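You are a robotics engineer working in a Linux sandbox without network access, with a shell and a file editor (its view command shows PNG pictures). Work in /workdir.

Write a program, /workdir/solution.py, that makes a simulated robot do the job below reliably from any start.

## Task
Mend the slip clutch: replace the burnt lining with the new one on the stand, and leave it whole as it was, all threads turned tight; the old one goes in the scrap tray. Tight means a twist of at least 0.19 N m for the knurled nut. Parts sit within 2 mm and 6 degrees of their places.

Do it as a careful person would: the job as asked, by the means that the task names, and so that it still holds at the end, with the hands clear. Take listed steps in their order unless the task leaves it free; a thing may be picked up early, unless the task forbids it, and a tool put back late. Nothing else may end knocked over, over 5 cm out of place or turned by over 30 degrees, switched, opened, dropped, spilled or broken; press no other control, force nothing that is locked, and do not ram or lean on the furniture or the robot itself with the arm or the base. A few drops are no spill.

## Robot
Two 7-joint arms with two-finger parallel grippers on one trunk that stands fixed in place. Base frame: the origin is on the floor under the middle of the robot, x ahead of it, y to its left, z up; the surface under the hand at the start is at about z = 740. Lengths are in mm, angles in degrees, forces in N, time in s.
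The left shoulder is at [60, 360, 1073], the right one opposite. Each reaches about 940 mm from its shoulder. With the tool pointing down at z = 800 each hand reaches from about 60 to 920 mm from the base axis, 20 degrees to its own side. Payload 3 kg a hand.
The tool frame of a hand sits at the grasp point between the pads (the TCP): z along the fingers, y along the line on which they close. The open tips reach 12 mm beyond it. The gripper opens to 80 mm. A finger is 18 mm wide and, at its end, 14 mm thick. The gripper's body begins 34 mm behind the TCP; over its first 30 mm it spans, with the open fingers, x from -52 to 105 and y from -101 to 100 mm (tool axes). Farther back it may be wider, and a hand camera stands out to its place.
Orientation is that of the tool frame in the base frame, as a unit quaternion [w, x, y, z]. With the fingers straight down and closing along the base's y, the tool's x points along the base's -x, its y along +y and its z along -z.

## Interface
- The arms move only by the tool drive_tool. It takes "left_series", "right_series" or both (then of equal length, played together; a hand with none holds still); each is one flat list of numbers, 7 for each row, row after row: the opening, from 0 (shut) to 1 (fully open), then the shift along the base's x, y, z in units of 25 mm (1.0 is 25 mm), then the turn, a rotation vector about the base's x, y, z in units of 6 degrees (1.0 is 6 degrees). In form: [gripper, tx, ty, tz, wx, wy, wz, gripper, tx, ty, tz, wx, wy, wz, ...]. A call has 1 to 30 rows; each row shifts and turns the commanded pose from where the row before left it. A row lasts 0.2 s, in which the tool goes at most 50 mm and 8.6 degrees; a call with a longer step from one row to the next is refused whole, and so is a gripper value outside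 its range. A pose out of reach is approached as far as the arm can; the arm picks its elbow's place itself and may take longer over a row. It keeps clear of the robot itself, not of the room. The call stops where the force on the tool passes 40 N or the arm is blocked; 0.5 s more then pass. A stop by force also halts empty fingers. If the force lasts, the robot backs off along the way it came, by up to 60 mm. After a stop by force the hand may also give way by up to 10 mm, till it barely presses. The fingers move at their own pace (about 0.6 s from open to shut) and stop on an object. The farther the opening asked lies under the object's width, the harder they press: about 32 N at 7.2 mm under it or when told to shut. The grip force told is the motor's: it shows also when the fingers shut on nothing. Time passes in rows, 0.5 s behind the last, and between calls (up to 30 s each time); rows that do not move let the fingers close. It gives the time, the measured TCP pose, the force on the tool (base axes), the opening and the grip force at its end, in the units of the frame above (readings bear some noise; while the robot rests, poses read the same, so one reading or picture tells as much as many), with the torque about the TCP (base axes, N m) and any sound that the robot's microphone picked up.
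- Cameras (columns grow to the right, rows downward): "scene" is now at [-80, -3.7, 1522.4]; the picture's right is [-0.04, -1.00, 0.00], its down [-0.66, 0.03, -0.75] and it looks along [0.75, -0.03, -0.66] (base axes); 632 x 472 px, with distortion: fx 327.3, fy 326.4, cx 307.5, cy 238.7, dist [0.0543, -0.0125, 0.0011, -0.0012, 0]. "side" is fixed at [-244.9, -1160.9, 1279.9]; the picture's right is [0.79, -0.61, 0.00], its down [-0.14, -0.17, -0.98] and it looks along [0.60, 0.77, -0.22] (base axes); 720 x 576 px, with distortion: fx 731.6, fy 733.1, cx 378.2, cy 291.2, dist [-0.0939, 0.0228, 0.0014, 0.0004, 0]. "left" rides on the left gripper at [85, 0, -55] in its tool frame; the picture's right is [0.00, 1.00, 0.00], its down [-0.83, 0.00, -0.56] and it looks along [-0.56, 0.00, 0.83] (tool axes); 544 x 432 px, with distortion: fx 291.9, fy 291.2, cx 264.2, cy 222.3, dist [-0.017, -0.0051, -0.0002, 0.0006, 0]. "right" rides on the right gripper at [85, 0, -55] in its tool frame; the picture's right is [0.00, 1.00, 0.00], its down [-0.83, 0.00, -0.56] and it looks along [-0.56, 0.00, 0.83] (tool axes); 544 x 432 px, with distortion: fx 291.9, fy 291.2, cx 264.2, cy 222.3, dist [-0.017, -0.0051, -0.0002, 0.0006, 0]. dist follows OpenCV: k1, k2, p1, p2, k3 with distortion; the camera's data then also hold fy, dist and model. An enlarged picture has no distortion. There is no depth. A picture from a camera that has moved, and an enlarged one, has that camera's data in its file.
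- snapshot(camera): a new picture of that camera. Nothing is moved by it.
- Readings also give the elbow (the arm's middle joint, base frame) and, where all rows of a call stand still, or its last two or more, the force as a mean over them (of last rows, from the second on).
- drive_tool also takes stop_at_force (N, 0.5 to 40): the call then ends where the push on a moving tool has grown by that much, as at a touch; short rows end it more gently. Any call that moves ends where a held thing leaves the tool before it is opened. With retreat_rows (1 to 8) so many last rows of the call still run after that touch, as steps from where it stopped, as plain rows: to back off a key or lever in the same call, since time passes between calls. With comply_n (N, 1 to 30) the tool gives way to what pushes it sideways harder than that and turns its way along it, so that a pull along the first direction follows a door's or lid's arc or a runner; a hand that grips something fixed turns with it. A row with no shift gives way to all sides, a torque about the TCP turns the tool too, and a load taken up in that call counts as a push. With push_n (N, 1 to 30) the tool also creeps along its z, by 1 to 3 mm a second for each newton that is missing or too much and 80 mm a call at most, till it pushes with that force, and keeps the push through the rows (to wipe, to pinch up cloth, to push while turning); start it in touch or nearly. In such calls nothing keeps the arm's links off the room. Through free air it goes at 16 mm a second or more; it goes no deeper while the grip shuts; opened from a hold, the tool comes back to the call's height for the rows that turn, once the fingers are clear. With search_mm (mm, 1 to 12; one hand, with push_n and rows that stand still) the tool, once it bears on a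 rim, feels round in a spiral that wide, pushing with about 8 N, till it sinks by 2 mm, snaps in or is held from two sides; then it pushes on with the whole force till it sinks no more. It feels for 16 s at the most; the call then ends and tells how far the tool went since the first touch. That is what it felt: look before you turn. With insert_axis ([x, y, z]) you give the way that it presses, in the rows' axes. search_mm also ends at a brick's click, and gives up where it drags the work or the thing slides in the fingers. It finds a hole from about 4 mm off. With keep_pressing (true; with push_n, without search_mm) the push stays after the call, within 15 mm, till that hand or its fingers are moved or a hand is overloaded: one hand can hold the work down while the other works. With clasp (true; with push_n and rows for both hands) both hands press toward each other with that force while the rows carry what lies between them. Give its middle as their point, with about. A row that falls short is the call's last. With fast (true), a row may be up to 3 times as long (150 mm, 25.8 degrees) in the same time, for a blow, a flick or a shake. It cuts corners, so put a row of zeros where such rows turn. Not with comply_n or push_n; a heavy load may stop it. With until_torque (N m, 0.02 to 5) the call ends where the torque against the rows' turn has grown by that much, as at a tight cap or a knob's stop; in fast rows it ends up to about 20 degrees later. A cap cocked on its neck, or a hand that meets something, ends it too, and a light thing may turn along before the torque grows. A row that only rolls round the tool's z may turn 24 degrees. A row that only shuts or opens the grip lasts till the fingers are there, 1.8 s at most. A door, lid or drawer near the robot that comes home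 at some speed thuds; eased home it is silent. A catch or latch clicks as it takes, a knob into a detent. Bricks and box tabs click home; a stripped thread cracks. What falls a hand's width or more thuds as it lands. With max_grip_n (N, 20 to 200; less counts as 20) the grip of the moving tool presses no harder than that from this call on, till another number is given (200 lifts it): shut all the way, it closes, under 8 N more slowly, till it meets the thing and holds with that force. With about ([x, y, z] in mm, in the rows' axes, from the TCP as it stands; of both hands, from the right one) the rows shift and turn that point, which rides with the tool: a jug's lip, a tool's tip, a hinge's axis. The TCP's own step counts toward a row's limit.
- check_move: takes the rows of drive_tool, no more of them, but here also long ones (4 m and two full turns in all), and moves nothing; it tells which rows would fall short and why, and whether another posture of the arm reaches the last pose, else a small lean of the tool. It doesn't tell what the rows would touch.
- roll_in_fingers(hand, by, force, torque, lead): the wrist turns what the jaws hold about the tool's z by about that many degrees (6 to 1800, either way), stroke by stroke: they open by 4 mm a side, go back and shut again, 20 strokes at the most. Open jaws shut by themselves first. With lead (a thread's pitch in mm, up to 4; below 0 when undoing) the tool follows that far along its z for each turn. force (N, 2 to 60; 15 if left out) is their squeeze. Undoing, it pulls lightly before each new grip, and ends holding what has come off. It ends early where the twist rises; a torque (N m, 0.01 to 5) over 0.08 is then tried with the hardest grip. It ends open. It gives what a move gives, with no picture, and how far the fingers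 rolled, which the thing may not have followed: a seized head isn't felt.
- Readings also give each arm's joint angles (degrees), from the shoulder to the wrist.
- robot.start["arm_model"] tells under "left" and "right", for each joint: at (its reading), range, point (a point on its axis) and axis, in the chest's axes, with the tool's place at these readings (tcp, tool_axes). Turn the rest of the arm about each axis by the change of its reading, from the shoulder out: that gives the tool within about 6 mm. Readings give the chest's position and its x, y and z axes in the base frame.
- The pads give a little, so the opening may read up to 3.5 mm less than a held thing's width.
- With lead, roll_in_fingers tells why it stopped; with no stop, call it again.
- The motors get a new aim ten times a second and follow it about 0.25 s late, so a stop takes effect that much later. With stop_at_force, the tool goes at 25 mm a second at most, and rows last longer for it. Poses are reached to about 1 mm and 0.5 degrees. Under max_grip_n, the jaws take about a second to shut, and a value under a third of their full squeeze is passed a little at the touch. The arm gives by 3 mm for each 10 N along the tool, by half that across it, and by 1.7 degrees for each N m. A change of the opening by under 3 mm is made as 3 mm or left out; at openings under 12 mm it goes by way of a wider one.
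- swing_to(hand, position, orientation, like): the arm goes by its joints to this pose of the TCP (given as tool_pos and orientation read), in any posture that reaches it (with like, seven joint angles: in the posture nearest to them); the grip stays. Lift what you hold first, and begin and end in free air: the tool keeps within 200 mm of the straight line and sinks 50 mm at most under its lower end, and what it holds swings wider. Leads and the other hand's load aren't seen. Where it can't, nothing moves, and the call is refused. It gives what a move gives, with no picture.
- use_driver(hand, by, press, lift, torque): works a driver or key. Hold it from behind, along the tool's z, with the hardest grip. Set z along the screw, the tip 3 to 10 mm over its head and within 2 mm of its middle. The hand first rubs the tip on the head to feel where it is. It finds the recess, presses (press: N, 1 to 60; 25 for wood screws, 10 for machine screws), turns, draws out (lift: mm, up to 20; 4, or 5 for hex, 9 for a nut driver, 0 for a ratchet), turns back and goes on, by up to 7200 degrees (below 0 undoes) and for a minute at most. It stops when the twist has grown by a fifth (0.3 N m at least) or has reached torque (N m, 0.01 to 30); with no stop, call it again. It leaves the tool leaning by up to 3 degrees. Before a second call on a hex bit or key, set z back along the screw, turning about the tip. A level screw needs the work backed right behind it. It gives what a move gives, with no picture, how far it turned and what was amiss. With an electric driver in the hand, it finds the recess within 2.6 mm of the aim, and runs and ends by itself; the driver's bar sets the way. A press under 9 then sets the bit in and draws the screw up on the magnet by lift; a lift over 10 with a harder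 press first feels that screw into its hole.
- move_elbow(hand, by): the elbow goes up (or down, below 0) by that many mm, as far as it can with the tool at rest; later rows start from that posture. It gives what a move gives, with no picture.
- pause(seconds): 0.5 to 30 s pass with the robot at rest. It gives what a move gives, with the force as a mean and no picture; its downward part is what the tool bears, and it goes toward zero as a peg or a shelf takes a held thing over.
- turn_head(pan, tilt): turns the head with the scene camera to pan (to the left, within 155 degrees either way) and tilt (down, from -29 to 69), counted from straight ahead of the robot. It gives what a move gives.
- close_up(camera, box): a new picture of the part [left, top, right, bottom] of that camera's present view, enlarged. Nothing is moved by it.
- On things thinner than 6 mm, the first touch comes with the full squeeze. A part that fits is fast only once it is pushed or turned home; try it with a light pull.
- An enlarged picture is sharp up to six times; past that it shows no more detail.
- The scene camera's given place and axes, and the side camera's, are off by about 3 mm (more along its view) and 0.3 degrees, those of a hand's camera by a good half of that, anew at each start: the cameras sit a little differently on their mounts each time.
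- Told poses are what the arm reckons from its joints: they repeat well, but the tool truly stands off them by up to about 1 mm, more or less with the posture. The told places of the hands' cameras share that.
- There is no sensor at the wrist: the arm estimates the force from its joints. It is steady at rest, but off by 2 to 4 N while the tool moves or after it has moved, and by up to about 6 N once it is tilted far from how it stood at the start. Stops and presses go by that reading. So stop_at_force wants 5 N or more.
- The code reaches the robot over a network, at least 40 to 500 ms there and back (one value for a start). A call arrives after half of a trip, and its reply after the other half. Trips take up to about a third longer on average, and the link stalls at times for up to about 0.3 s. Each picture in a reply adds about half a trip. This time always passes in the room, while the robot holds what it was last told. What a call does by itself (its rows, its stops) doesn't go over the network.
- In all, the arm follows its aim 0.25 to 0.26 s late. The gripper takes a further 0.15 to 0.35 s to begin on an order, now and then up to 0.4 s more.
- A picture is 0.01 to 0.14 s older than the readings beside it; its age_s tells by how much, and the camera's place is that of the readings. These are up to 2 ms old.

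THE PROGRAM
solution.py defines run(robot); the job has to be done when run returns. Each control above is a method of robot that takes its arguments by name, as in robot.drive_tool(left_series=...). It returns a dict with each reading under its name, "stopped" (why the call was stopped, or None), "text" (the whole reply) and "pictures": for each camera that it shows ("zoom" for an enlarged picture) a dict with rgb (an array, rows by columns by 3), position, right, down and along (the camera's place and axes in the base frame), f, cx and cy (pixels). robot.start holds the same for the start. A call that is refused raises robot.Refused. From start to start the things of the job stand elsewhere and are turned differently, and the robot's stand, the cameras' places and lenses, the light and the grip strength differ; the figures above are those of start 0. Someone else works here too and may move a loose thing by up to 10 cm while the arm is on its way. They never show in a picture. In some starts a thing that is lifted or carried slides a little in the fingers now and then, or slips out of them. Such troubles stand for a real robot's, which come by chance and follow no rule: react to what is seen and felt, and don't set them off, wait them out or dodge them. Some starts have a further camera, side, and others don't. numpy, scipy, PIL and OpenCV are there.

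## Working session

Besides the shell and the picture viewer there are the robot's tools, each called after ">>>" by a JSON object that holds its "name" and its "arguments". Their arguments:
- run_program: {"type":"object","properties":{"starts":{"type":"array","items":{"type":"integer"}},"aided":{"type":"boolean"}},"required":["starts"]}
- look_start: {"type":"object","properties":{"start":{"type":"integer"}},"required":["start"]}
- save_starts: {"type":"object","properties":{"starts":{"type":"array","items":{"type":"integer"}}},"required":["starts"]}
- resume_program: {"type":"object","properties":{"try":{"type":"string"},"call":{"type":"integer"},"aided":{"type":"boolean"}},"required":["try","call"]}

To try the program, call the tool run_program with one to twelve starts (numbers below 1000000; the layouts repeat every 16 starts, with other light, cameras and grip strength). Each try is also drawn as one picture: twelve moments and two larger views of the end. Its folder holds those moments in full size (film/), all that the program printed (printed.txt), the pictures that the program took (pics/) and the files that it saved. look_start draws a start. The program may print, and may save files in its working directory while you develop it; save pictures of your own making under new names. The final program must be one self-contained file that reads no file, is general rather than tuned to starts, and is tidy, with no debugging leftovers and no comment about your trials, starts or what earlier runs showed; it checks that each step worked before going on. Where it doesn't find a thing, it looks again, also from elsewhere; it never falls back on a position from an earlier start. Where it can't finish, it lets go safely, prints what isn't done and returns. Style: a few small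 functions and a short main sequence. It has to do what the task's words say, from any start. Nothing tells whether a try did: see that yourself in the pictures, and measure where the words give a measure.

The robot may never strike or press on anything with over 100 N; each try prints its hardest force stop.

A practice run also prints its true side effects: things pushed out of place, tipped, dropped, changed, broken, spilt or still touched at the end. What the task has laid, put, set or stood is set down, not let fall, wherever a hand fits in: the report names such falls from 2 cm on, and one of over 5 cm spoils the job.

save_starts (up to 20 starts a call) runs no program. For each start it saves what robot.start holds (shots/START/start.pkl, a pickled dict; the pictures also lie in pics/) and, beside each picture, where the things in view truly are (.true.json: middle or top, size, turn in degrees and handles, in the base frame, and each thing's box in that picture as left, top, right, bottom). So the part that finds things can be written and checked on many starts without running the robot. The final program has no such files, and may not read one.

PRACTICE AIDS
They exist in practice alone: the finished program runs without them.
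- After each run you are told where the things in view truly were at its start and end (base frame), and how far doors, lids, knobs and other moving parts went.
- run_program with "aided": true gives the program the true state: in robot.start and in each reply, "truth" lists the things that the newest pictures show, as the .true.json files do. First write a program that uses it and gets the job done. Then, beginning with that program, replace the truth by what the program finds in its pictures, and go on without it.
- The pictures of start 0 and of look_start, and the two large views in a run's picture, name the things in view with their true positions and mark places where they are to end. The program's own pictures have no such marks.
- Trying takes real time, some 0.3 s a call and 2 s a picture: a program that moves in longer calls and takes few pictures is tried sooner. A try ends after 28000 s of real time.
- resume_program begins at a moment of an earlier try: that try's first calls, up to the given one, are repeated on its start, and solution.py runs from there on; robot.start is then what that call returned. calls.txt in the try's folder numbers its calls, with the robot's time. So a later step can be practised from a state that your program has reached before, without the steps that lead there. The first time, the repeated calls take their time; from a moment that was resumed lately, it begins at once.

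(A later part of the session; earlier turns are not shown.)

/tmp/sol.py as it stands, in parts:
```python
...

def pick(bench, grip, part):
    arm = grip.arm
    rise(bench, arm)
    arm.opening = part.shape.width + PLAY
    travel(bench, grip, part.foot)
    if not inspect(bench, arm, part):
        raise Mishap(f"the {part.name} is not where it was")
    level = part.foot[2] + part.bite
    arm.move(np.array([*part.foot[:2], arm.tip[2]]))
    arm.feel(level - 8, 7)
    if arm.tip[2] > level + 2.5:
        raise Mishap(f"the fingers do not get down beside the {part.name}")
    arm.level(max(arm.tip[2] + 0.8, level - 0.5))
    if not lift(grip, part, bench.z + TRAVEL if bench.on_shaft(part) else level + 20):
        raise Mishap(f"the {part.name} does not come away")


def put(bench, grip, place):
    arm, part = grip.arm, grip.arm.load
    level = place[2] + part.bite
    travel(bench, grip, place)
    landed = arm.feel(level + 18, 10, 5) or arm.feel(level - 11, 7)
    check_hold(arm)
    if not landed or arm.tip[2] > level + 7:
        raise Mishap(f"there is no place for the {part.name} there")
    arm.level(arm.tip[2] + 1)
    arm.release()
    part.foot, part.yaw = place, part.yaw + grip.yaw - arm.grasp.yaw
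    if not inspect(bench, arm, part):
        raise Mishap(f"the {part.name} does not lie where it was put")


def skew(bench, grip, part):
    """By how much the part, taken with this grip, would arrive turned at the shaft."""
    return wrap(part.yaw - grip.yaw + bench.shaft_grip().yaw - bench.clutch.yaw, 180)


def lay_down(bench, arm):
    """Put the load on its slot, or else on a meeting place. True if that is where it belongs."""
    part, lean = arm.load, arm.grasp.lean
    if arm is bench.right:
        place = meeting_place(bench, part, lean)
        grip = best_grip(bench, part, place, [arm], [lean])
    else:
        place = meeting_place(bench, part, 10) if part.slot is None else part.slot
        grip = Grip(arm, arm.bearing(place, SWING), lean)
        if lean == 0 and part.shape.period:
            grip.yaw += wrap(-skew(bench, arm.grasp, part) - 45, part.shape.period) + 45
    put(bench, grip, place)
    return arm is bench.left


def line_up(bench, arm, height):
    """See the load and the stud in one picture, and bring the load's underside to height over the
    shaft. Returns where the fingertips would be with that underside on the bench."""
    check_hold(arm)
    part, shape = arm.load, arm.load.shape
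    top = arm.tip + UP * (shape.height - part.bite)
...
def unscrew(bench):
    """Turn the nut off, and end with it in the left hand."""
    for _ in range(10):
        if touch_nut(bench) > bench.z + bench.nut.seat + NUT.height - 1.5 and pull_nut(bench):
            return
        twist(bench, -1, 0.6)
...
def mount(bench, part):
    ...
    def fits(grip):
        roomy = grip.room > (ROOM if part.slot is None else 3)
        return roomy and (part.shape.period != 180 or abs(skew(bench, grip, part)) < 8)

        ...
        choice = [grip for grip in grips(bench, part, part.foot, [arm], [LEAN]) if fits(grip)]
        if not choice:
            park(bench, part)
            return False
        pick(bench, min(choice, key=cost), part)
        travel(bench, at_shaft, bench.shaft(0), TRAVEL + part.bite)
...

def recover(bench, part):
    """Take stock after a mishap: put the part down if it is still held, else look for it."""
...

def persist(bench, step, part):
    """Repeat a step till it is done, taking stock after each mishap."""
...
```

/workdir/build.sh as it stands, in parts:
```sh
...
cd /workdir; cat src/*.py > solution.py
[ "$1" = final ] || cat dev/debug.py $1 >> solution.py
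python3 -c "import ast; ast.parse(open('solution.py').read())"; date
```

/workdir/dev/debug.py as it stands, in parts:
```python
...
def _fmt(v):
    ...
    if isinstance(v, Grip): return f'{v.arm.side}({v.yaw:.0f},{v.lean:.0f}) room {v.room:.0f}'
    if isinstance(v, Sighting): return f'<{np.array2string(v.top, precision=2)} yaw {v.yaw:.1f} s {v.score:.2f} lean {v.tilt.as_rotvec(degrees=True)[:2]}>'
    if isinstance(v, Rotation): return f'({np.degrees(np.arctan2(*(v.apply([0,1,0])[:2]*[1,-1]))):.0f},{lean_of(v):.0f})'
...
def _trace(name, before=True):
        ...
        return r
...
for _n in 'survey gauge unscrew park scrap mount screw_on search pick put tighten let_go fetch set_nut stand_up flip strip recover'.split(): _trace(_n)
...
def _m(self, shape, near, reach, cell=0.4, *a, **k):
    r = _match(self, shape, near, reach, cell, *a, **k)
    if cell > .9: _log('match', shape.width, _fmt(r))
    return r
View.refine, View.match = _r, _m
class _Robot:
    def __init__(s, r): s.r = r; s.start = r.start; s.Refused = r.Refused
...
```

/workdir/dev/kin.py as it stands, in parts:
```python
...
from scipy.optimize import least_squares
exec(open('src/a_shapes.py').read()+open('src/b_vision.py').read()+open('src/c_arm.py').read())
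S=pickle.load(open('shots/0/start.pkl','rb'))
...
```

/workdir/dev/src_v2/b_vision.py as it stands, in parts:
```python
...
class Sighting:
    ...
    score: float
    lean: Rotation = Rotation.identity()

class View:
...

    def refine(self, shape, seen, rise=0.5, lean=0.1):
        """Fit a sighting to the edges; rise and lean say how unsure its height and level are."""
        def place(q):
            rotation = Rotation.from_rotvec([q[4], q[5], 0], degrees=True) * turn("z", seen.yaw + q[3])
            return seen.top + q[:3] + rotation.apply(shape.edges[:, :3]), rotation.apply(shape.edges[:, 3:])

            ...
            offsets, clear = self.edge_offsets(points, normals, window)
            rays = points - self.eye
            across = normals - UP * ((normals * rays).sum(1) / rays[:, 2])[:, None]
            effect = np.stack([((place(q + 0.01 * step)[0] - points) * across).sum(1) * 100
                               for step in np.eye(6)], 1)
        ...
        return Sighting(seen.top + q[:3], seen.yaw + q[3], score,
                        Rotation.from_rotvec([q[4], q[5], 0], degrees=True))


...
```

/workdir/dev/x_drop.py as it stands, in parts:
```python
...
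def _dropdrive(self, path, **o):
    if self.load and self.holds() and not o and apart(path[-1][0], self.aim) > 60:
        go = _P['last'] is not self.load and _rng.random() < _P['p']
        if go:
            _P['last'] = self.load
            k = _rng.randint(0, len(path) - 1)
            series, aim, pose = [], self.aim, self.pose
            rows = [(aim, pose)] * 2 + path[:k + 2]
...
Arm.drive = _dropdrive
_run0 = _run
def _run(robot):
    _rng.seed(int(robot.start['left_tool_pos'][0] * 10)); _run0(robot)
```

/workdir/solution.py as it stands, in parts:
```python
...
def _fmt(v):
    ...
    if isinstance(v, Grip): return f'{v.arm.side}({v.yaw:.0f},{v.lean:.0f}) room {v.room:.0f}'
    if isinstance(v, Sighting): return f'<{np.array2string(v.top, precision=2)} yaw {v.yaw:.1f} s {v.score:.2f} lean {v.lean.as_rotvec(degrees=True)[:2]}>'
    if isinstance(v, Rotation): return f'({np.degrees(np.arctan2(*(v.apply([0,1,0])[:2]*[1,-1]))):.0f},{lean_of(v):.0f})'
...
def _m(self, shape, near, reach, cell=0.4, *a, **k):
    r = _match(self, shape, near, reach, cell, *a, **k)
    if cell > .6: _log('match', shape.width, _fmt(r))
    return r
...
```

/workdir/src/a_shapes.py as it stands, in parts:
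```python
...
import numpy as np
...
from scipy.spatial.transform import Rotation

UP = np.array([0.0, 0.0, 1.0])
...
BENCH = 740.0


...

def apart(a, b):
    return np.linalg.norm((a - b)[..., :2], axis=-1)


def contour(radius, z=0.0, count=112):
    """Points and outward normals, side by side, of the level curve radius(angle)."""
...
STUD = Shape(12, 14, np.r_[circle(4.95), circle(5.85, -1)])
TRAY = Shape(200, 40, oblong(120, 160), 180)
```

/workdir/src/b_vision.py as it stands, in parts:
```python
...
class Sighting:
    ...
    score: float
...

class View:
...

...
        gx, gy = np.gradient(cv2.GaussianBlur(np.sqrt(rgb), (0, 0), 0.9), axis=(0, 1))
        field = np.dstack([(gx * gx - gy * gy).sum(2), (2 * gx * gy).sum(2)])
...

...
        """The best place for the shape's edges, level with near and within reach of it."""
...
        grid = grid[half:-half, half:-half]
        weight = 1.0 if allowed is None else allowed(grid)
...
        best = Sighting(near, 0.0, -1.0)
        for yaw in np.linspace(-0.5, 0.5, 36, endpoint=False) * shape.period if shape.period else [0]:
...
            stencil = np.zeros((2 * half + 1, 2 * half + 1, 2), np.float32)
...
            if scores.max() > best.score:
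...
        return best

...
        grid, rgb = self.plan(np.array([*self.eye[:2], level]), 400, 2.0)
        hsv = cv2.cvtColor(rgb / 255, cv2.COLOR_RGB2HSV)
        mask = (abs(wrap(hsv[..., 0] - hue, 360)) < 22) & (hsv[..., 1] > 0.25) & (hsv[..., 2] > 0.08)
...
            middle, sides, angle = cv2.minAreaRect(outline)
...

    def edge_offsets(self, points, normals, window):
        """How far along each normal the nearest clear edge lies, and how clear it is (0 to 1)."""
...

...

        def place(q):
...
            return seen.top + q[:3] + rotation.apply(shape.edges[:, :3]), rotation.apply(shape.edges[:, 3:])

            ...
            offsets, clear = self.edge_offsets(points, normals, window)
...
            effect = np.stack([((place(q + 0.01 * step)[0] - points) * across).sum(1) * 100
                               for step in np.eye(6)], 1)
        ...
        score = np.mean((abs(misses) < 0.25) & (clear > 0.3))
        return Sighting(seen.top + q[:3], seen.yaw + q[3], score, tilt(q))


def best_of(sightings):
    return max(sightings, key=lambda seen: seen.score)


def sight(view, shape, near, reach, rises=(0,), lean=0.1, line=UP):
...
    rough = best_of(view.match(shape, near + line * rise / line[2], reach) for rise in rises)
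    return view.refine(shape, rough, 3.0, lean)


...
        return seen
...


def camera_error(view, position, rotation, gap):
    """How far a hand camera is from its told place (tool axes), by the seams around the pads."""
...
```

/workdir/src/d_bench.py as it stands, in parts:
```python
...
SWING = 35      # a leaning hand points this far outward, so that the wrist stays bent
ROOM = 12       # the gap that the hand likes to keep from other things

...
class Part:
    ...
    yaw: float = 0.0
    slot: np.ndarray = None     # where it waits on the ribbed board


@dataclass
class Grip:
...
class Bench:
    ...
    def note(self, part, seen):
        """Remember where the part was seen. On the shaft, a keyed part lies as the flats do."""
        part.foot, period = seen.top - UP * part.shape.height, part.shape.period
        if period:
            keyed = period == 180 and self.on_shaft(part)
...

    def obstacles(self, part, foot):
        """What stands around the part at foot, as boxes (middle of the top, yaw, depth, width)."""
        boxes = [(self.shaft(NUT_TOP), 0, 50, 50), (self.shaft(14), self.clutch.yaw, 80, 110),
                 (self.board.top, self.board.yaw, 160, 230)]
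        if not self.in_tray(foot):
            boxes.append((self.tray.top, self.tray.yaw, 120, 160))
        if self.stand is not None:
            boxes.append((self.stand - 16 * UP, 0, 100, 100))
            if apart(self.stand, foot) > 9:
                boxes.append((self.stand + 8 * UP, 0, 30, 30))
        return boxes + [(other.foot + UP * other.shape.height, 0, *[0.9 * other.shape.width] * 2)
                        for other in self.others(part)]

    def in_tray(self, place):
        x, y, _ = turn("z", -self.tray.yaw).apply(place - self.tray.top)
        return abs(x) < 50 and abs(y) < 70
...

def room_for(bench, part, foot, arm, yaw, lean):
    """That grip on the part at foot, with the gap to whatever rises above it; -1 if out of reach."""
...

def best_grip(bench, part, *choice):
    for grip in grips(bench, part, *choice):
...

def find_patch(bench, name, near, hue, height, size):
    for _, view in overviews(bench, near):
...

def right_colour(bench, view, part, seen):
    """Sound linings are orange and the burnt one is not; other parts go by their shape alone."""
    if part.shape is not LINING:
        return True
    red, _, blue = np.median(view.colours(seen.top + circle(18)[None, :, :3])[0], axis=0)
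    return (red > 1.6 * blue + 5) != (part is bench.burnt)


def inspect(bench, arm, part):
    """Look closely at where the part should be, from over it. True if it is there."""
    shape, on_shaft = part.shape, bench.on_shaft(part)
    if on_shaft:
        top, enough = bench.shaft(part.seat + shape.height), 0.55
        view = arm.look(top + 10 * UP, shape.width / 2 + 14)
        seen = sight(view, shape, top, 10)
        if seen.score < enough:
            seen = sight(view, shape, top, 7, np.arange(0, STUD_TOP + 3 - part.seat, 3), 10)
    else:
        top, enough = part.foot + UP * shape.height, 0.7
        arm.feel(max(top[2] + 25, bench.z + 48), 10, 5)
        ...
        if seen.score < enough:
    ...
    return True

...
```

View /tmp/m.png

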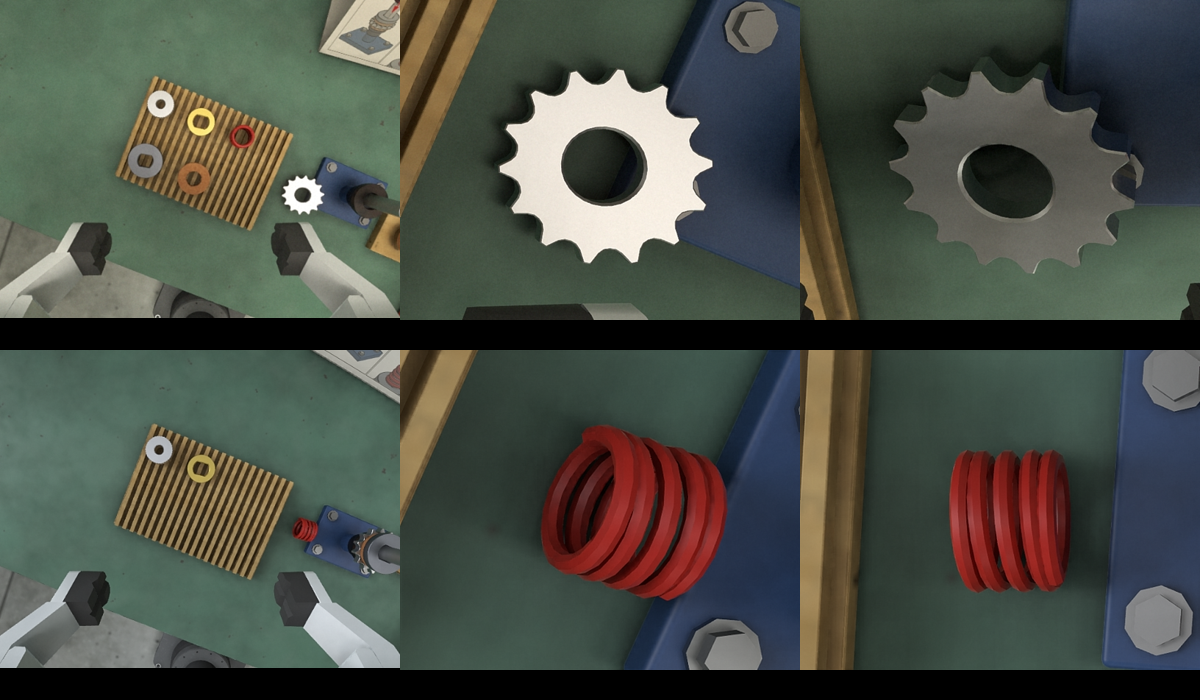

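```bash
cd /workdir && python3 - <<'E'
import sys; sys.path.insert(0,'dev')
from edit import edit
edit('src/a_shapes.py',('BENCH = 740.0\n','LEVEL = Rotation.identity()\nBENCH = 740.0\n'))
s=open('src/b_vision.py').read()
a=s.index('    def match('); b=s.index('    def edge_offsets(')
s=s[:a]+'''    def grain(self, middle, reach, cell):
        """The same grid, and across which way edges run there, as a vector of the doubled angle."""
        grid, rgb = self.plan(middle, reach, cell)
        gx, gy = np.gradient(cv2.GaussianBlur(np.sqrt(rgb), (0, 0), 0.9), axis=(0, 1))
        field = np.dstack([(gx * gx - gy * gy).sum(2), (2 * gx * gy).sum(2)])
        return grid, field / ((gx * gx + gy * gy).sum(2, keepdims=True) + 0.02)

    def match(self, shape, near, reach, cell=0.4, allowed=None, tilt=LEVEL):
        """The best place for the shape's edges, level with near and within reach of it."""
        half = int(shape.width * 0.65 / cell)
        grid, field = self.grain(near, reach + half * cell, cell)
        grid = grid[half:-half, half:-half]
        weight = 1.0 if allowed is None else allowed(grid)
        flatten = np.eye(3) - np.outer(near - self.eye, UP) / (near - self.eye)[2]
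        best = Sighting(near, 0.0, -1.0)
        for yaw in np.linspace(-0.5, 0.5, 36, endpoint=False) * shape.period if shape.period else [0]:
            shadow = (flatten @ (tilt * turn("z", yaw)).as_matrix())[:2]
            cells = np.clip(np.rint(shadow @ shape.edges[:, :3].T / cell).astype(int), -half, half)
            normal = np.arctan2(*shadow @ np.cross(shape.edges[:, 3:], UP).T)
            stencil = np.zeros((2 * half + 1, 2 * half + 1, 2), np.float32)
            np.add.at(stencil, tuple(cells + half), np.c_[np.cos(2 * normal), -np.sin(2 * normal)])
            scores = cv2.matchTemplate(field, stencil, cv2.TM_CCORR) * weight / len(normal)
            if scores.max() > best.score:
                best = Sighting(grid.reshape(-1, 3)[scores.argmax()], yaw, scores.max(), tilt)
        return best

    def patches(self, hue, level, size, trim=2):
        """Sightings of the oblong areas of one hue below the camera that have about this size
        (depth, width), leaving out whatever is narrower than trim."""
        grid, rgb = self.plan(np.array([*self.eye[:2], level]), 400, 2.0)
        hsv = cv2.cvtColor(rgb / 255, cv2.COLOR_RGB2HSV)
        mask = (abs(wrap(hsv[..., 0] - hue, 360)) < 22) & (hsv[..., 1] > 0.25) & (hsv[..., 2] > 0.08)
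        mask = binary_fill_holes(binary_closing(mask, np.ones((7, 7)))).T.astype(np.uint8, "C")
        mask = cv2.morphologyEx(mask, cv2.MORPH_OPEN, np.ones((trim // 2, trim // 2)))
        for outline in cv2.findContours(mask, cv2.RETR_EXTERNAL, cv2.CHAIN_APPROX_SIMPLE)[0]:
            middle, sides, angle = cv2.minAreaRect(outline)
            top = grid[0, 0] + 2.0 * np.array([*middle, 0])
            if np.all(abs(np.sort(sides) * 2.0 - size) < 0.15 * np.array(size) + 2) and apart(top, self.eye) < 170:
                yield Sighting(top, wrap(angle + 90 * (sides[0] > sides[1]), 180), 1.0)

'''+s[b:]
open('src/b_vision.py','w').write(s)
edit('src/a_shapes.py',('from scipy.spatial','from scipy.ndimage import binary_closing, binary_fill_holes\nfrom scipy.spatial'),
('def contour(','''def apart(a, b):
    return np.linalg.norm((a - b)[..., :2], axis=-1)


def contour('''))
edit('src/b_vision.py',
('    lean: Rotation = Rotation.identity()','    tilt: Rotation = LEVEL'),
('''    def refine(self, shape, seen, rise=0.5, lean=0.1):
        """Fit a sighting to the edges; rise and lean say how unsure its height and level are."""
        def place(q):
            rotation = Rotation.from_rotvec([q[4], q[5], 0], degrees=True) * turn("z", seen.yaw + q[3])
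''','''    def refine(self, shape, seen, rise, lean=0.1):
        """Fit a sighting to the edges; rise and lean say how unsure its height and tilt are."""
        def tilt(q):
            return turn("xy", q[4:]) * seen.tilt

        def place(q):
            rotation = tilt(q) * turn("z", seen.yaw + q[3])
'''),
('''            rays = points - self.eye
            across = normals - UP * ((normals * rays).sum(1) / rays[:, 2])[:, None]
''','''            rays, up = points - self.eye, seen.tilt.apply(UP)
            across = normals - np.outer((normals * rays).sum(1) / (rays @ up), up)
'''),
('''score,
                        Rotation.from_rotvec([q[4], q[5], 0], degrees=True))''','score, tilt(q))'),
('def camera_error(','''def best_of(sightings):
    return max(sightings, key=lambda seen: seen.score)


def sight(view, shape, near, reach, rises=(0,), lean=0.1, line=UP):
    """The best fit of a level shape around near, tried at several heights along a line."""
    rough = best_of(view.match(shape, near + line * rise / line[2], reach) for rise in rises)
    return view.refine(shape, rough, 3.0, lean)


def sight_askew(view, shape, seen):
    """Improve on a poor sighting by trying the shape tilted every way."""
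    if seen.score > 0.75:
        return seen
    tilts = [Rotation.from_rotvec([x, y, 0], degrees=True) for x, y in product(range(-30, 31, 10), repeat=2)]
    tops = [seen.top + share * (view.eye - seen.top) for share in (-0.04, 0, 0.04, 0.08)]
    rough = best_of(view.match(shape, top, 8, 0.7, tilt=tilt) for top, tilt in product(tops, tilts))
    return best_of([seen, view.refine(shape, rough, 5.0, 10)])


def camera_error('''))
edit('dev/debug.py',('v.lean.as_rotvec','v.tilt.as_rotvec'),('if cell > .6:','if cell > .9:'),("    globals()[name] = g","    g.__name__ = name; globals()[name] = g"))
s=open('src/d_bench.py').read()
a=s.index('def sight('); b=s.index('def inspect(')
s=s[:a]+s[b:]
open('src/d_bench.py','w').write(s)
edit('src/d_bench.py',('''def best_of(sightings):
    return max(sightings, key=lambda seen: seen.score)


''',''),('''def apart(a, b):
    return np.linalg.norm((a - b)[..., :2], axis=-1)


''',''))
E
cat src/*.py > /tmp/sol.py; cat > /tmp/t.py <<'E'
import sys,time; sys.path[:0]=['/tmp','dev']
from sol import *; from tools import load
def show(s): return f'{s.top} yaw {s.yaw:.1f} s {s.score:.2f} tilt {s.tilt.as_rotvec(degrees=True)[:2]}'
for f,sh,near,rs in [('020_start2/pics/244_zoom',SPROCKET,[761.4,168.4,756],(-6,-3,0,3,6)),('020_start2/pics/241_zoom',SPROCKET,[761.4,168.4,756],(-6,0,6)),('020_start6/pics/120_zoom',SPRING,[780,185,770],(-6,0,6)),('020_start6/pics/125_zoom',SPRING,[780,175,770],(-6,0,6))]:
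    v=View(load('runs/'+f)); t=time.time()
    s=sight(v,sh,np.array(near,float),15,rs); print(show(s), round(time.time()-t,1))
    s=sight_askew(v,sh,s); print('  ',show(s), round(time.time()-t,1))
for f,z in (('119_left','120_zoom'),('124_left','125_zoom'),('128_left','129_zoom')):
    v=View(load('runs/020_start6/pics/'+f))
    for s in v.patches(357,762,(28,33)):
        g=View(load('runs/020_start6/pics/'+z)).grain(s.top,11,0.4)[1].mean((0,1)); print(f,show(s), np.degrees(np.arctan2(g[1],g[0]))/2, np.hypot(*g))
E
python3 /tmp/t.py; grep -h -A9 "SEARCH" runs/01[89]_*/log.txt | grep refine | sed 's/.*refine \([0-9.]*\) .* s \([0-9.]*\) lean.*/\1:\2/' | sort | xargs
```

```text
[754.66 169.05 748.13] yaw -1.1 s 0.40 tilt [-0.  0.] 0.9
   [760.96 169.8  755.48] yaw 0.6 s 0.94 tilt [-14.01   0.11] 14.4
[759.   173.74 759.94] yaw 0.3 s 0.51 tilt [-0.01 -0.  ] 0.5
   [759.1  169.71 754.71] yaw 0.7 s 0.98 tilt [-13.58   0.1 ] 14.7
[781.62 189.43 775.04] yaw 0.0 s 0.56 tilt [-0.  0.] 0.0
   [781.62 189.43 775.04] yaw 0.0 s 0.56 tilt [-0.  0.] 0.5
[783.39 171.66 773.59] yaw 0.0 s 0.44 tilt [-0.  0.] 0.0
   [783.72 169.42 774.76] yaw 0.0 s 0.46 tilt [-34.24 -10.53] 0.5
119_left [782.  177.1 762. ] yaw 0.0 s 1.00 tilt [0. 0.] -84.94778 0.6061681
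124_left [783.8 176.2 762. ] yaw -90.0 s 1.00 tilt [0. 0.] -80.15716 0.7221648
128_left [783.6 176.1 762. ] yaw -90.0 s 1.00 tilt [0. 0.] -79.30668 0.71013993
31.5:0.89 31.5:0.94 31.5:0.95 31.5:0.95 37:0.91 39:1.00 47:0.88 47:0.90 47:0.91 47:0.92 47:0.95 47:0.96 47:0.96 47:0.96 47:0.96 47:0.97 47:0.97 47:0.97 47:0.97 47:0.97 47:0.97 47:0.98 47:0.98 47:0.98 47:0.98 47:0.98 47:0.99 47:0.99 47:1.00 47:1.00 47:1.00 47:1.00 47:1.00 47:1.00 60:0.92 60:0.96
```

```bash
cd /workdir && python3 - <<'E'
import sys; sys.path.insert(0,'dev')
from edit import edit
def between(path, a, b, new):
    s=open(path).read(); i=s.index(a); j=s.index(b,i) if b else len(s)
    open(path,'w').write(s[:i]+new+s[j:])
D='src/d_bench.py'; J='src/e_job.py'
edit('src/b_vision.py',('''            if np.all(abs(np.sort(sides) * 2.0 - size) < 0.15 * np.array(size) + 2) and apart(top, self.eye) < 170:
''','''            if np.allclose(np.sort(sides) * 2.0, size, 0.15, 2) and apart(top, self.eye) < 170:
'''))
edit(D,('''    slot: np.ndarray = None     # where it waits on the ribbed board
''','''    slot: np.ndarray = None     # where it waits on the ribbed board
    toppled: bool = False       # whether it lies on its side, with its axis along yaw
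    missed: tuple = ()          # the grips that have failed on it since it was last held
'''),
('''ROOM = 12 ''','''RED, WOOD, BLUE = 357, 38, 222      # hues
ROOM = 12 '''),
('''        part.foot, period = seen.top - UP * part.shape.height, part.shape.period
''','''        part.foot, part.toppled = seen.top - UP * part.shape.height, False
        period = part.shape.period
'''))
between(D,'    def obstacles(','    def in_tray(','''    def obstacles(self, part, foot):
        """What stands around the part at foot: (middle of the top, yaw, depth, width, rounding)."""
        things = [(self.shaft(STUD_TOP), 0, 0, 0, 15), (self.shaft(self.new.seat), 0, 0, 0, 27),
                  (self.shaft(14), self.clutch.yaw, *BASE_SIZE, 0),
                  (self.board.top, self.board.yaw, *BOARD_SIZE, 0)]
        if not self.in_tray(foot):
            things.append((self.tray.top, self.tray.yaw, *TRAY_SIZE, 0))
        if self.stand is not None:
            things.append((self.stand - 16 * UP, 0, 0, 0, 55))
            if apart(self.stand, foot) > 9:
                things.append((self.stand + 8 * UP, 0, 0, 0, 18))
        return things + [(other.foot + UP * other.shape.height, 0, 0, 0, other.shape.width / 2)
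                         for other in self.others(part)]

''')
edit('src/a_shapes.py',('TRAY = Shape(200, 40, oblong(120, 160), 180)','BASE_SIZE, BOARD_SIZE, TRAY_SIZE = (80, 110), (160, 230), (120, 160)\nTRAY = Shape(200, 40, oblong(*TRAY_SIZE), 180)'))
between(D,'def room_for(','def best_grip(','''def outside(a, b):
    """How far a point is outside a corner, from how far it is outside each of the two faces."""
    return np.hypot(np.maximum(a, 0), np.maximum(b, 0)) + np.minimum(np.maximum(a, b), 0)


def room_for(bench, part, foot, arm, yaw, lean):
    """That grip on the part at foot, with the gap to whatever rises above it."""
    pose = hand_pose(yaw, lean)
    if not all(arm.reaches(np.array([*foot[:2], z]), pose) for z in (foot[2] - 7, bench.z + TRAVEL)):
        return Grip(arm, yaw, lean, -np.inf)
    points = foot - tip_offset(pose) + pose.apply(hand_points(part.shape.width + PLAY, arm.outward))
    room = 3 * ROOM
    for top, turned, depth, width, rounding in bench.obstacles(part, foot):
        if top[2] > foot[2] + 4:
            x, y, z = turn("z", -turned).apply(points - top).T
            aside = outside(abs(x) - depth / 2, abs(y) - width / 2) - rounding
            room = min(room, outside(aside, z).min())
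    return Grip(arm, yaw, lean, room)


def yaws_for(part, foot, arm, lean):
    """The yaws that the wrist allows at this lean, made to suit the part."""
    swings = range(25, 56, 5) if lean > 30 else range(-10, 56 if lean > 15 else 300, 10)
    yaws = [arm.bearing(foot, swing) for swing in swings]
    if part.toppled or part.shape is SPROCKET:
        return {round(yaw + wrap(part.yaw - yaw, part.shape.period or 180), 1) for yaw in yaws}
    return yaws


def grips(bench, part, foot, arms, leans=range(0, 46, 5)):
    """The grips that these arms can take on the part at foot, the most promising first."""
    def cost(grip):
        strain = grip.yaw - grip.arm.bearing(foot, SWING if grip.lean > 30 else 10)
        misses = sum(old.arm is grip.arm and abs(old.yaw - grip.yaw) < 25 for old in part.missed)
        return grip.lean / 8 + (strain / 120) ** 2 + 8 * misses - min(grip.room, ROOM)

    found = [room_for(bench, part, foot, arm, yaw, lean)
             for arm, lean in product(arms, [0] if part.toppled else leans)
             for yaw in yaws_for(part, foot, arm, lean)]
    return sorted((grip for grip in found if grip.room > -20), key=cost)


''')
between(D,'def find_patch(','def right_colour(','''def find_patch(bench, name, near, hue, height, size, trim=2):
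    for _, view in overviews(bench, near):
        for seen in view.patches(hue, bench.z + height, size, trim):
            return seen, view
    raise Failure(f"the {name} is nowhere to be seen")


def find_tray(bench):
    near = bench.tray.top if bench.tray else bench.shaft(0) - [0, 250, 0]
    seen, view = find_patch(bench, "scrap tray", near, RED, TRAY.height, TRAY_SIZE, 38)
    bench.tray = view.match(TRAY, seen.top, 15, 1.5)


def find_board(bench):
    """Find the ribbed board and give each part its slot; those lying on it have moved with it."""
    near = bench.board.top if bench.board else bench.shaft(0) + [0, 250, 0]
    bench.board, _ = find_patch(bench, "ribbed board", near, WOOD, 15, BOARD_SIZE, 38)
    layout = (45, 85), (45, 22), (45, -40), (-38, 76), (-38, 0), (-38, -76)
    for part, (x, y) in zip(bench.stack, layout):
        slot = bench.board.top + turn("z", bench.board.yaw).apply([x, y, 0])
        if part.slot is not None and apart(part.foot, part.slot) < 15:
            part.foot = part.foot + slot - part.slot
        part.slot = slot


def survey(bench):
    bench.clutch, _ = find_patch(bench, "clutch", np.array([720, 100, 0]), BLUE, 10, BASE_SIZE)
    for part in [*bench.stack, bench.burnt]:
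        part.foot = bench.shaft(part.seat)
    find_board(bench)
    find_tray(bench)
    if not search(bench, bench.new, bench.tray.top):
        raise Failure("the new lining is nowhere to be seen")


''')
between(D,'def right_colour(',None,'''def right_colour(bench, view, part, seen):
    """Sound linings are orange and the burnt one is not; other parts go by their shape alone."""
    if part.shape is not LINING:
        return True
    red, _, blue = np.median(view.colours(seen.top + circle(18)[None, :, :3])[0], axis=0)
    return (red > 1.6 * blue + 5) != (part is bench.burnt)


def inspect(bench, arm, part):
    """Look closely at where the part should be, from over it. True if it is there."""
    shape = part.shape
    if bench.on_shaft(part):
        top, enough = bench.shaft(part.seat + shape.height), 0.55
        view = arm.look(top + 10 * UP, shape.width / 2 + 14)
        seen = sight(view, shape, top, 10, (-9, -6, -3, 0) if part is bench.nut else (0,))
        if seen.score < enough:
            seen = sight(view, shape, top, 7, np.arange(0, STUD_TOP + 3 - part.seat, 3), 10)
    else:
        top, enough = part.foot + UP * shape.height, 0.7
        arm.feel(max(top[2] + 25, bench.z + 48), 10, 5)
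        view = arm.look(top, shape.width / 2 + 16)
        seen = sight_askew(view, shape, sight(view, shape, top, 15, (-6, -3, 0, 3, 6)))
    if seen.score < enough or not right_colour(bench, view, part, seen):
        return False
    bench.note(part, seen)
    return True


def candidates(bench, view, part):
    """The few places in an overview that look most like the part, other known parts aside."""
    def free(grid):
        pixels = view.pixels(grid)
        return np.all([apart(pixels, view.pixels(top)) > 15 for top in taken], axis=0)

    taken = [other.foot + UP * other.shape.height for other in bench.others(part)]
    middle = np.array([view.eye[0] + 40, view.eye[1], bench.z + part.shape.height])
    for _ in range(3):
        rough = best_of(view.match(part.shape, middle + UP * z, 220, 1.0, free) for z in (2, 14, 26))
        taken.append(rough.top)
        if rough.score > 0.4 and right_colour(bench, view, part, rough):
            yield rough.top


def search(bench, part, near):
    """Look over the bench for a loose part, making sure in enlarged pictures. True if found."""
    shape = part.shape
    for arm, view in overviews(bench, near):
        for seen in view.patches(RED, bench.z + 22, (28, 33)) if shape is SPRING else ():
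            x, y = arm.look(seen.top, 30).grain(seen.top, 11, 0.4)[1].mean((0, 1))
            if np.hypot(x, y) > 0.45:       # coils, side by side
                part.foot, part.yaw, part.toppled = seen.top - 10 * UP, np.degrees(np.arctan2(y, x)) / 2, True
                return True
        for top in candidates(bench, view, part):
            rises = np.arange(-4, 36, 4) + bench.z + shape.height - top[2]
            close = arm.look(top, shape.width / 2 + 16)
            seen = sight_askew(close, shape, sight(close, shape, top, 6, rises, 3, view.eye - top))
            if seen.score > 0.7 and apart(seen.top, bench.clutch.top) > 25:
                bench.note(part, seen)
                if grips(bench, part, part.foot, bench.arms):
                    return True
    return False
''')
between(J,'def pick(','def skew(','''def pick(bench, grip, part):
    """Look at the part, feel for what it lies on, and take it."""
    arm = grip.arm
    rise(bench, arm)
    arm.opening = part.shape.width + PLAY
    part.missed += (grip,)
    travel(bench, grip, part.foot)
    if not part.toppled and not inspect(bench, arm, part):
        raise Mishap(f"the {part.name} is not where it was")
    level = part.foot[2] + (-9 if part.toppled else part.bite)
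    arm.move(np.array([*part.foot[:2], arm.tip[2]]))
    arm.feel(level - 8, 7)
    if arm.tip[2] > part.foot[2] + part.bite + 3.5:
        raise Mishap(f"the fingers do not get down beside the {part.name}")
    arm.level(max(arm.tip[2] + 0.8, level - 0.5))
    if not lift(grip, part, bench.z + TRAVEL if bench.on_shaft(part) else arm.tip[2] + 20):
        arm.release()
        raise Mishap(f"the {part.name} does not come away")
    part.missed = ()


def put(bench, grip, place):
    """Lower the load till it bears, let go, and see where it lies."""
    arm, part = grip.arm, grip.arm.load
    level = place[2] + part.bite
    travel(bench, grip, place)
    landed = arm.feel(level + 18, 10, 5) or arm.feel(level - 14, 7)
    check_hold(arm)
    if not landed or arm.tip[2] > level + 14:
        raise Mishap(f"there is no place for the {part.name} there")
    arm.level(arm.tip[2] + 1)
    arm.release()
    part.foot, part.yaw = place, part.yaw + grip.yaw - arm.grasp.yaw
    if not inspect(bench, arm, part):
        raise Mishap(f"the {part.name} does not lie where it was put")


''')
between(J,'def lay_down(','def line_up(','''def lay_down(bench, arm):
    """Put the load on its slot, or else on a meeting place. True if that is where it belongs."""
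    part, lean = arm.load, arm.grasp.lean
    belongs = arm is bench.left and not part.toppled
    if part.toppled:
        place = meeting_place(bench, part, LEAN)
        grip = Grip(arm, arm.bearing(place, SWING), 50)     # leant past the angle where it tips upright
    elif arm is bench.right:
        place = meeting_place(bench, part, lean)
        grip = best_grip(bench, part, place, [arm], [lean])
    else:
        place = meeting_place(bench, part, 10) if part.slot is None else part.slot
        grip = Grip(arm, arm.bearing(place, SWING), lean)
        if lean <= 15 and part.shape.period:
            grip.yaw += wrap(-skew(bench, arm.grasp, part) - 45, part.shape.period) + 45
    put(bench, grip, place)
    return belongs


''')
edit(J,('''        roomy = grip.room > (ROOM if part.slot is None else 3)
''','''        roomy = grip.room > (ROOM if part.slot is None else 3)
'''),
('''        if not choice:
            park(bench, part)
            return False
        pick(bench, min''','''        if not choice or part.toppled or len(part.missed) > 1:
            park(bench, part)
            return False
        pick(bench, min'''))
between(J,'def recover(','def persist(','''def seen_on_shaft(bench, part):
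    part.foot = bench.shaft(part.seat)
    travel(bench, bench.shaft_grip(), part.foot)
    return inspect(bench, bench.left, part)


def recover(bench, part):
    """Take stock after a mishap: put the part down if it is still held, else look for it."""
    for arm in bench.arms:
        if arm.load:
            arm.grip(0)
            part.foot = np.array([*arm.tip[:2], bench.z])
            if not arm.holds():
                arm.release()
        arm.feel(max(arm.tip[2], bench.z + TRAVEL), 20, 5)
    with suppress(Failure):
        find_tray(bench)
        find_board(bench)
    for arm in bench.arms:
        if arm.load:
            lay_down(bench, arm)
            return
    if bench.on_shaft(part) and seen_on_shaft(bench, part):
        return
    if not (search(bench, part, part.foot) or seen_on_shaft(bench, part)):
        raise Failure(f"the {part.name} is nowhere to be seen within reach")


''')
edit(J,('''        arm.release()
        part.foot = bench.shaft(part.seat)
    travel(bench, at_shaft, part.foot)
    if not inspect(bench, arm, part):
''','''        arm.release()
    if not seen_on_shaft(bench, part):
'''),('''    for _ in range(10):
        try:
            if trouble''','''    for _ in range(12):
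        try:
            if trouble'''))
s=open(J).read(); i=s.index('def seen_on_shaft('); j=s.index('def recover('); f=s[i:j]; open(J,'w').write(s[:i]+s[j:])
edit(D,('def candidates(',f+'def candidates('))
edit('dev/x_drop.py',("k = _rng.randint(0, len(path) - 1)\n","""ks = [i for i, (a, p) in enumerate(path) if 35 < apart(a + tip_offset(p), _P['bench'].clutch.top) < 190]
            if not ks: return _drive(self, path, **o)
            k = _rng.choice(ks) + 1
"""),("_run0 = _run","""_survey = survey
def survey(bench): _P['bench'] = bench; _survey(bench)
_run0 = _run"""),("_rng.random() < _P['p']","_rng.random() < (0.9 if self.load.shape is SPRING else _P['p'])"))
E
./build.sh dev/x_drop.py; cat src/*.py > /tmp/sol.py; cat > /tmp/t.py <<'E'
import sys,glob; sys.path[:0]=['/tmp','dev']
from sol import *; from tools import load
for d in sorted(glob.glob('runs/01[89]_*'))+['runs/020_start10']:
    fs=sorted(f for f in glob.glob(d+'/pics/*.png') if ('left' in f or 'right' in f) and '/000' not in f)[:5]
    out=[]
    for f,a in ((fs[0],(BLUE,750,BASE_SIZE)),(fs[1 if '020' not in d else 4],(WOOD,755,BOARD_SIZE,38)),(fs[2],(RED,780,TRAY_SIZE,38))):
        out+=['%.0f %.0f %.1f'%(*s.top[:2],s.yaw) for s in View(load(f)).patches(*a)] or ['-']
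    print(d[9:],' | '.join(out))
E
python3 /tmp/t.py
```

```text
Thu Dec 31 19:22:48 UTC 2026
start0 788 150 0.0 | 758 379 0.0 | 684 -110 0.0
start10 787 103 0.0 | 756 332 0.0 | 679 -159 0.0
start11 788 201 0.0 | 757 428 0.0 | 682 -62 0.0
start12 793 101 0.0 | 763 333 0.0 | 684 -159 0.0
start13 791 100 0.0 | 760 332 0.0 | 682 -160 0.0
start15 789 51 0.0 | 758 281 0.0 | 680 -210 0.0
start2 - | 757 333 0.0 | 682 -158 0.0
start7 791 50 0.0 | 761 280 0.0 | 687 -208 0.0
start8 790 148 0.0 | 761 378 0.0 | 684 -110 0.0
start9 791 151 0.0 | 761 381 0.0 | 684 -111 0.0
start16 790 152 0.0 | 760 382 0.0 | 683 -110 0.0
start17 788 151 0.0 | 758 381 0.0 | 680 -110 0.0
start18 788 100 0.0 | 759 330 0.0 | 680 -160 0.0
start19 789 151 0.0 | 760 381 0.0 | 681 -111 0.0
start20 791 150 0.0 | 761 380 0.0 | 681 -110 0.0
start21 792 50 0.0 | 763 282 0.0 | 683 -208 0.0
start22 789 100 0.0 | 760 330 0.0 | 682 -159 0.0
start23 788 50 0.0 | 758 280 0.0 | 681 -210 0.0
start24 789 149 0.0 | 759 378 0.0 | 683 -112 0.0
start25 788 153 0.0 | 758 382 0.0 | 683 -109 0.0
start26 790 99 0.0 | 761 328 0.0 | 682 -159 0.0
start30 791 101 0.0 | 761 332 0.0 | 683 -159 0.0
start10 787 102 0.0 | 757 332 0.0 | 680 -159 0.0
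```

```bash
cd /workdir && ls runs/018_start2/pics | grep png | head -12 | xargs; cat > /tmp/t.py <<'E'
import sys,glob; sys.path[:0]=['/tmp','dev']
from sol import *; from tools import load
import re
for d in sorted(glob.glob('runs/01[789]_*')):
    fs=sorted(f for f in glob.glob(d+'/pics/*.png') if ('left' in f or 'right' in f) and '/000' not in f)[:5]
    m=re.search(r'T burnt lining \(790.0, ([0-9.]+)',open(d+'/log.txt').read())
    if not m or '017_start8' in d: continue
    y=float(m.group(1)); v=View(load(fs[0]))
    P=np.array([[[790,y+45,750],[790,y-45,750],[825,y,750],[720,y+60,740],[860,y+60,740]]],float)
    h=cv2.cvtColor(v.colours(P)/255,cv2.COLOR_RGB2HSV)[0]
    print(d[9:],' | '.join('%.0f %.2f %.2f'%tuple(x) for x in h))
E
python3 /tmp/t.py; python3 dev/mont.py /tmp/m.png 1 runs/018_start2/pics/005_left.png
```

```text
000_left.png 000_right.png 000_scene.png 000_side.png 005_left.png 007_left.png 011_right.png 015_left.png 018_left.png 022_right.png 024_right.png 025_zoom.png
start0 220 0.08 0.86 | 220 0.43 0.41 | 215 0.10 0.69 | 158 0.23 0.45 | 156 0.26 0.46
start1 220 0.27 0.51 | 219 0.44 0.35 | 210 0.07 0.64 | 159 0.24 0.40 | 156 0.27 0.39
start11 220 0.13 0.64 | 221 0.47 0.39 | 219 0.48 0.41 | 169 0.25 0.43 | 167 0.26 0.43
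start3 224 0.11 0.77 | 221 0.46 0.34 | 225 0.19 0.38 | 145 0.22 0.42 | 150 0.24 0.41
start4 200 0.04 0.85 | 219 0.39 0.38 | 207 0.05 0.44 | 144 0.22 0.40 | 144 0.23 0.41
start6 221 0.44 0.44 | 220 0.39 0.37 | 214 0.04 0.77 | 151 0.25 0.42 | 152 0.25 0.43
start7 218 0.43 0.39 | 215 0.10 0.63 | 219 0.26 0.32 | 129 0.22 0.39 | 131 0.23 0.40
start0 221 0.10 0.82 | 221 0.42 0.40 | 215 0.11 0.64 | 157 0.23 0.45 | 156 0.25 0.46
start10 218 0.41 0.38 | 219 0.41 0.32 | 188 0.05 0.72 | 143 0.24 0.37 | 145 0.25 0.40
start11 218 0.13 0.72 | 221 0.48 0.39 | 220 0.49 0.43 | 169 0.24 0.43 | 168 0.26 0.43
start12 222 0.43 0.43 | 222 0.41 0.43 | 223 0.08 0.89 | 162 0.25 0.40 | 163 0.25 0.44
start13 220 0.40 0.57 | 219 0.37 0.50 | 333 0.00 1.00 | 142 0.22 0.55 | 146 0.24 0.58
start15 223 0.38 0.48 | 272 0.02 0.96 | 220 0.31 0.42 | 141 0.21 0.49 | 143 0.23 0.52
start2 222 0.27 0.47 | 220 0.27 0.45 | 56 0.03 1.00 | 117 0.18 0.44 | 120 0.20 0.51
start7 218 0.43 0.39 | 217 0.10 0.64 | 218 0.22 0.31 | 128 0.22 0.38 | 132 0.23 0.40
start8 215 0.27 0.48 | 217 0.41 0.31 | 186 0.05 0.57 | 149 0.25 0.43 | 148 0.26 0.39
start9 151 0.01 0.71 | 218 0.39 0.30 | 109 0.01 0.36 | 132 0.21 0.39 | 133 0.22 0.36
start16 200 0.10 0.78 | 218 0.44 0.34 | 207 0.16 0.37 | 153 0.27 0.37 | 151 0.29 0.37
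start17 191 0.02 0.92 | 220 0.43 0.51 | 216 0.20 0.58 | 162 0.25 0.43 | 161 0.27 0.46
start18 218 0.43 0.53 | 217 0.41 0.52 | 190 0.06 0.99 | 153 0.27 0.54 | 151 0.28 0.57
start19 207 0.11 0.84 | 219 0.42 0.41 | 211 0.14 0.54 | 156 0.24 0.42 | 158 0.28 0.44
start20 232 0.03 0.93 | 221 0.28 0.50 | 34 0.07 0.57 | 126 0.17 0.56 | 127 0.19 0.57
start21 221 0.45 0.45 | 216 0.11 0.88 | 221 0.24 0.38 | 155 0.27 0.40 | 160 0.27 0.41
start22 218 0.47 0.45 | 218 0.45 0.40 | 200 0.10 0.81 | 158 0.26 0.42 | 158 0.30 0.44
start23 218 0.49 0.51 | 195 0.06 0.83 | 216 0.50 0.46 | 158 0.29 0.46 | 156 0.28 0.51
start24 222 0.12 0.81 | 219 0.48 0.35 | 215 0.15 0.42 | 155 0.23 0.45 | 154 0.24 0.45
start25 201 0.08 0.91 | 218 0.44 0.39 | 215 0.35 0.41 | 152 0.26 0.46 | 153 0.25 0.43
start26 221 0.43 0.41 | 220 0.44 0.38 | 211 0.09 0.81 | 159 0.26 0.36 | 156 0.27 0.40
start30 221 0.43 0.48 | 221 0.42 0.43 | 213 0.09 0.93 | 161 0.25 0.43 | 161 0.27 0.47
```

View /tmp/m.png

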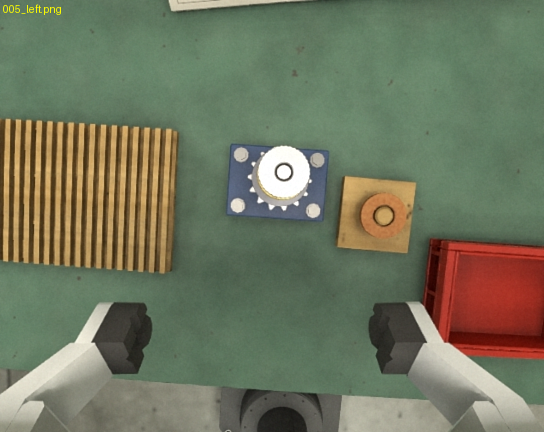

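```bash
cd /workdir && cat >> dev/edit.py <<'E'
def between(path, a, b, new):
    s=open(path).read(); i=s.index(a); j=s.index(b,i) if b else len(s)
    open(path,'w').write(s[:i]+new+s[j:])
E
python3 - <<'E'
import sys; sys.path.insert(0,'dev')
from edit import *
between('src/b_vision.py','        hsv = cv2.cvtColor(','    def edge_offsets(','''        hues, saturation, value = cv2.cvtColor(rgb / 255, cv2.COLOR_RGB2HSV).T
        for palest in (0.25, 0.16):
            mask = (abs(wrap(hues - hue, 360)) < 22) & (saturation > palest) & (value > 0.08)
            mask = binary_fill_holes(binary_closing(mask, np.ones((7, 7)))).astype(np.uint8, "C")
            mask = cv2.morphologyEx(mask, cv2.MORPH_OPEN, np.ones((trim // 2, trim // 2)))
            for outline in cv2.findContours(mask, cv2.RETR_EXTERNAL, cv2.CHAIN_APPROX_SIMPLE)[0]:
                middle, sides, angle = cv2.minAreaRect(outline)
                top = grid[0, 0] + 2.0 * np.array([*middle, 0])
                if np.allclose(np.sort(sides) * 2.0, size, 0.15, 2) and apart(top, self.eye) < 170:
                    yield Sighting(top, wrap(angle + 90 * (sides[0] > sides[1]), 180), 1.0)

''')
edit('dev/debug.py',("class _Robot:","""_rc = right_colour
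def right_colour(bench, view, part, seen):
    if part.shape is LINING and seen.score > .55: _log('colour', part.name, np.median(view.colours(seen.top + circle(18)[None, :, :3])[0], axis=0), '%.2f' % seen.score)
    return _rc(bench, view, part, seen)
class _Robot:"""))
open('dev/x_drop.py','a').write('''
_persist = persist
def persist(bench, step, part):
    _persist(bench, step, part)
    if step.__name__ in ('park', 'scrap'):
        foot, yaw = part.foot, part.yaw
        if seen_on_shaft(bench, part): _log('!! FALSE ON SHAFT', part.name)
        part.foot, part.yaw = foot, yaw
''')
E
python3 - <<'E'
import sys; sys.path.insert(0,'/workdir/dev')
from edit import *
edit('/workdir/dev/x_drop.py',("_rng.seed(int(robot.start['left_tool_pos'][0] * 10))","_rng.seed(int(robot.start['left_tool_pos'][0] * 10) + int(robot.start['pictures']['left']['rgb'].sum()))"))
E
./build.sh dev/x_drop.py
```

```text
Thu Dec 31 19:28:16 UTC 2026
```

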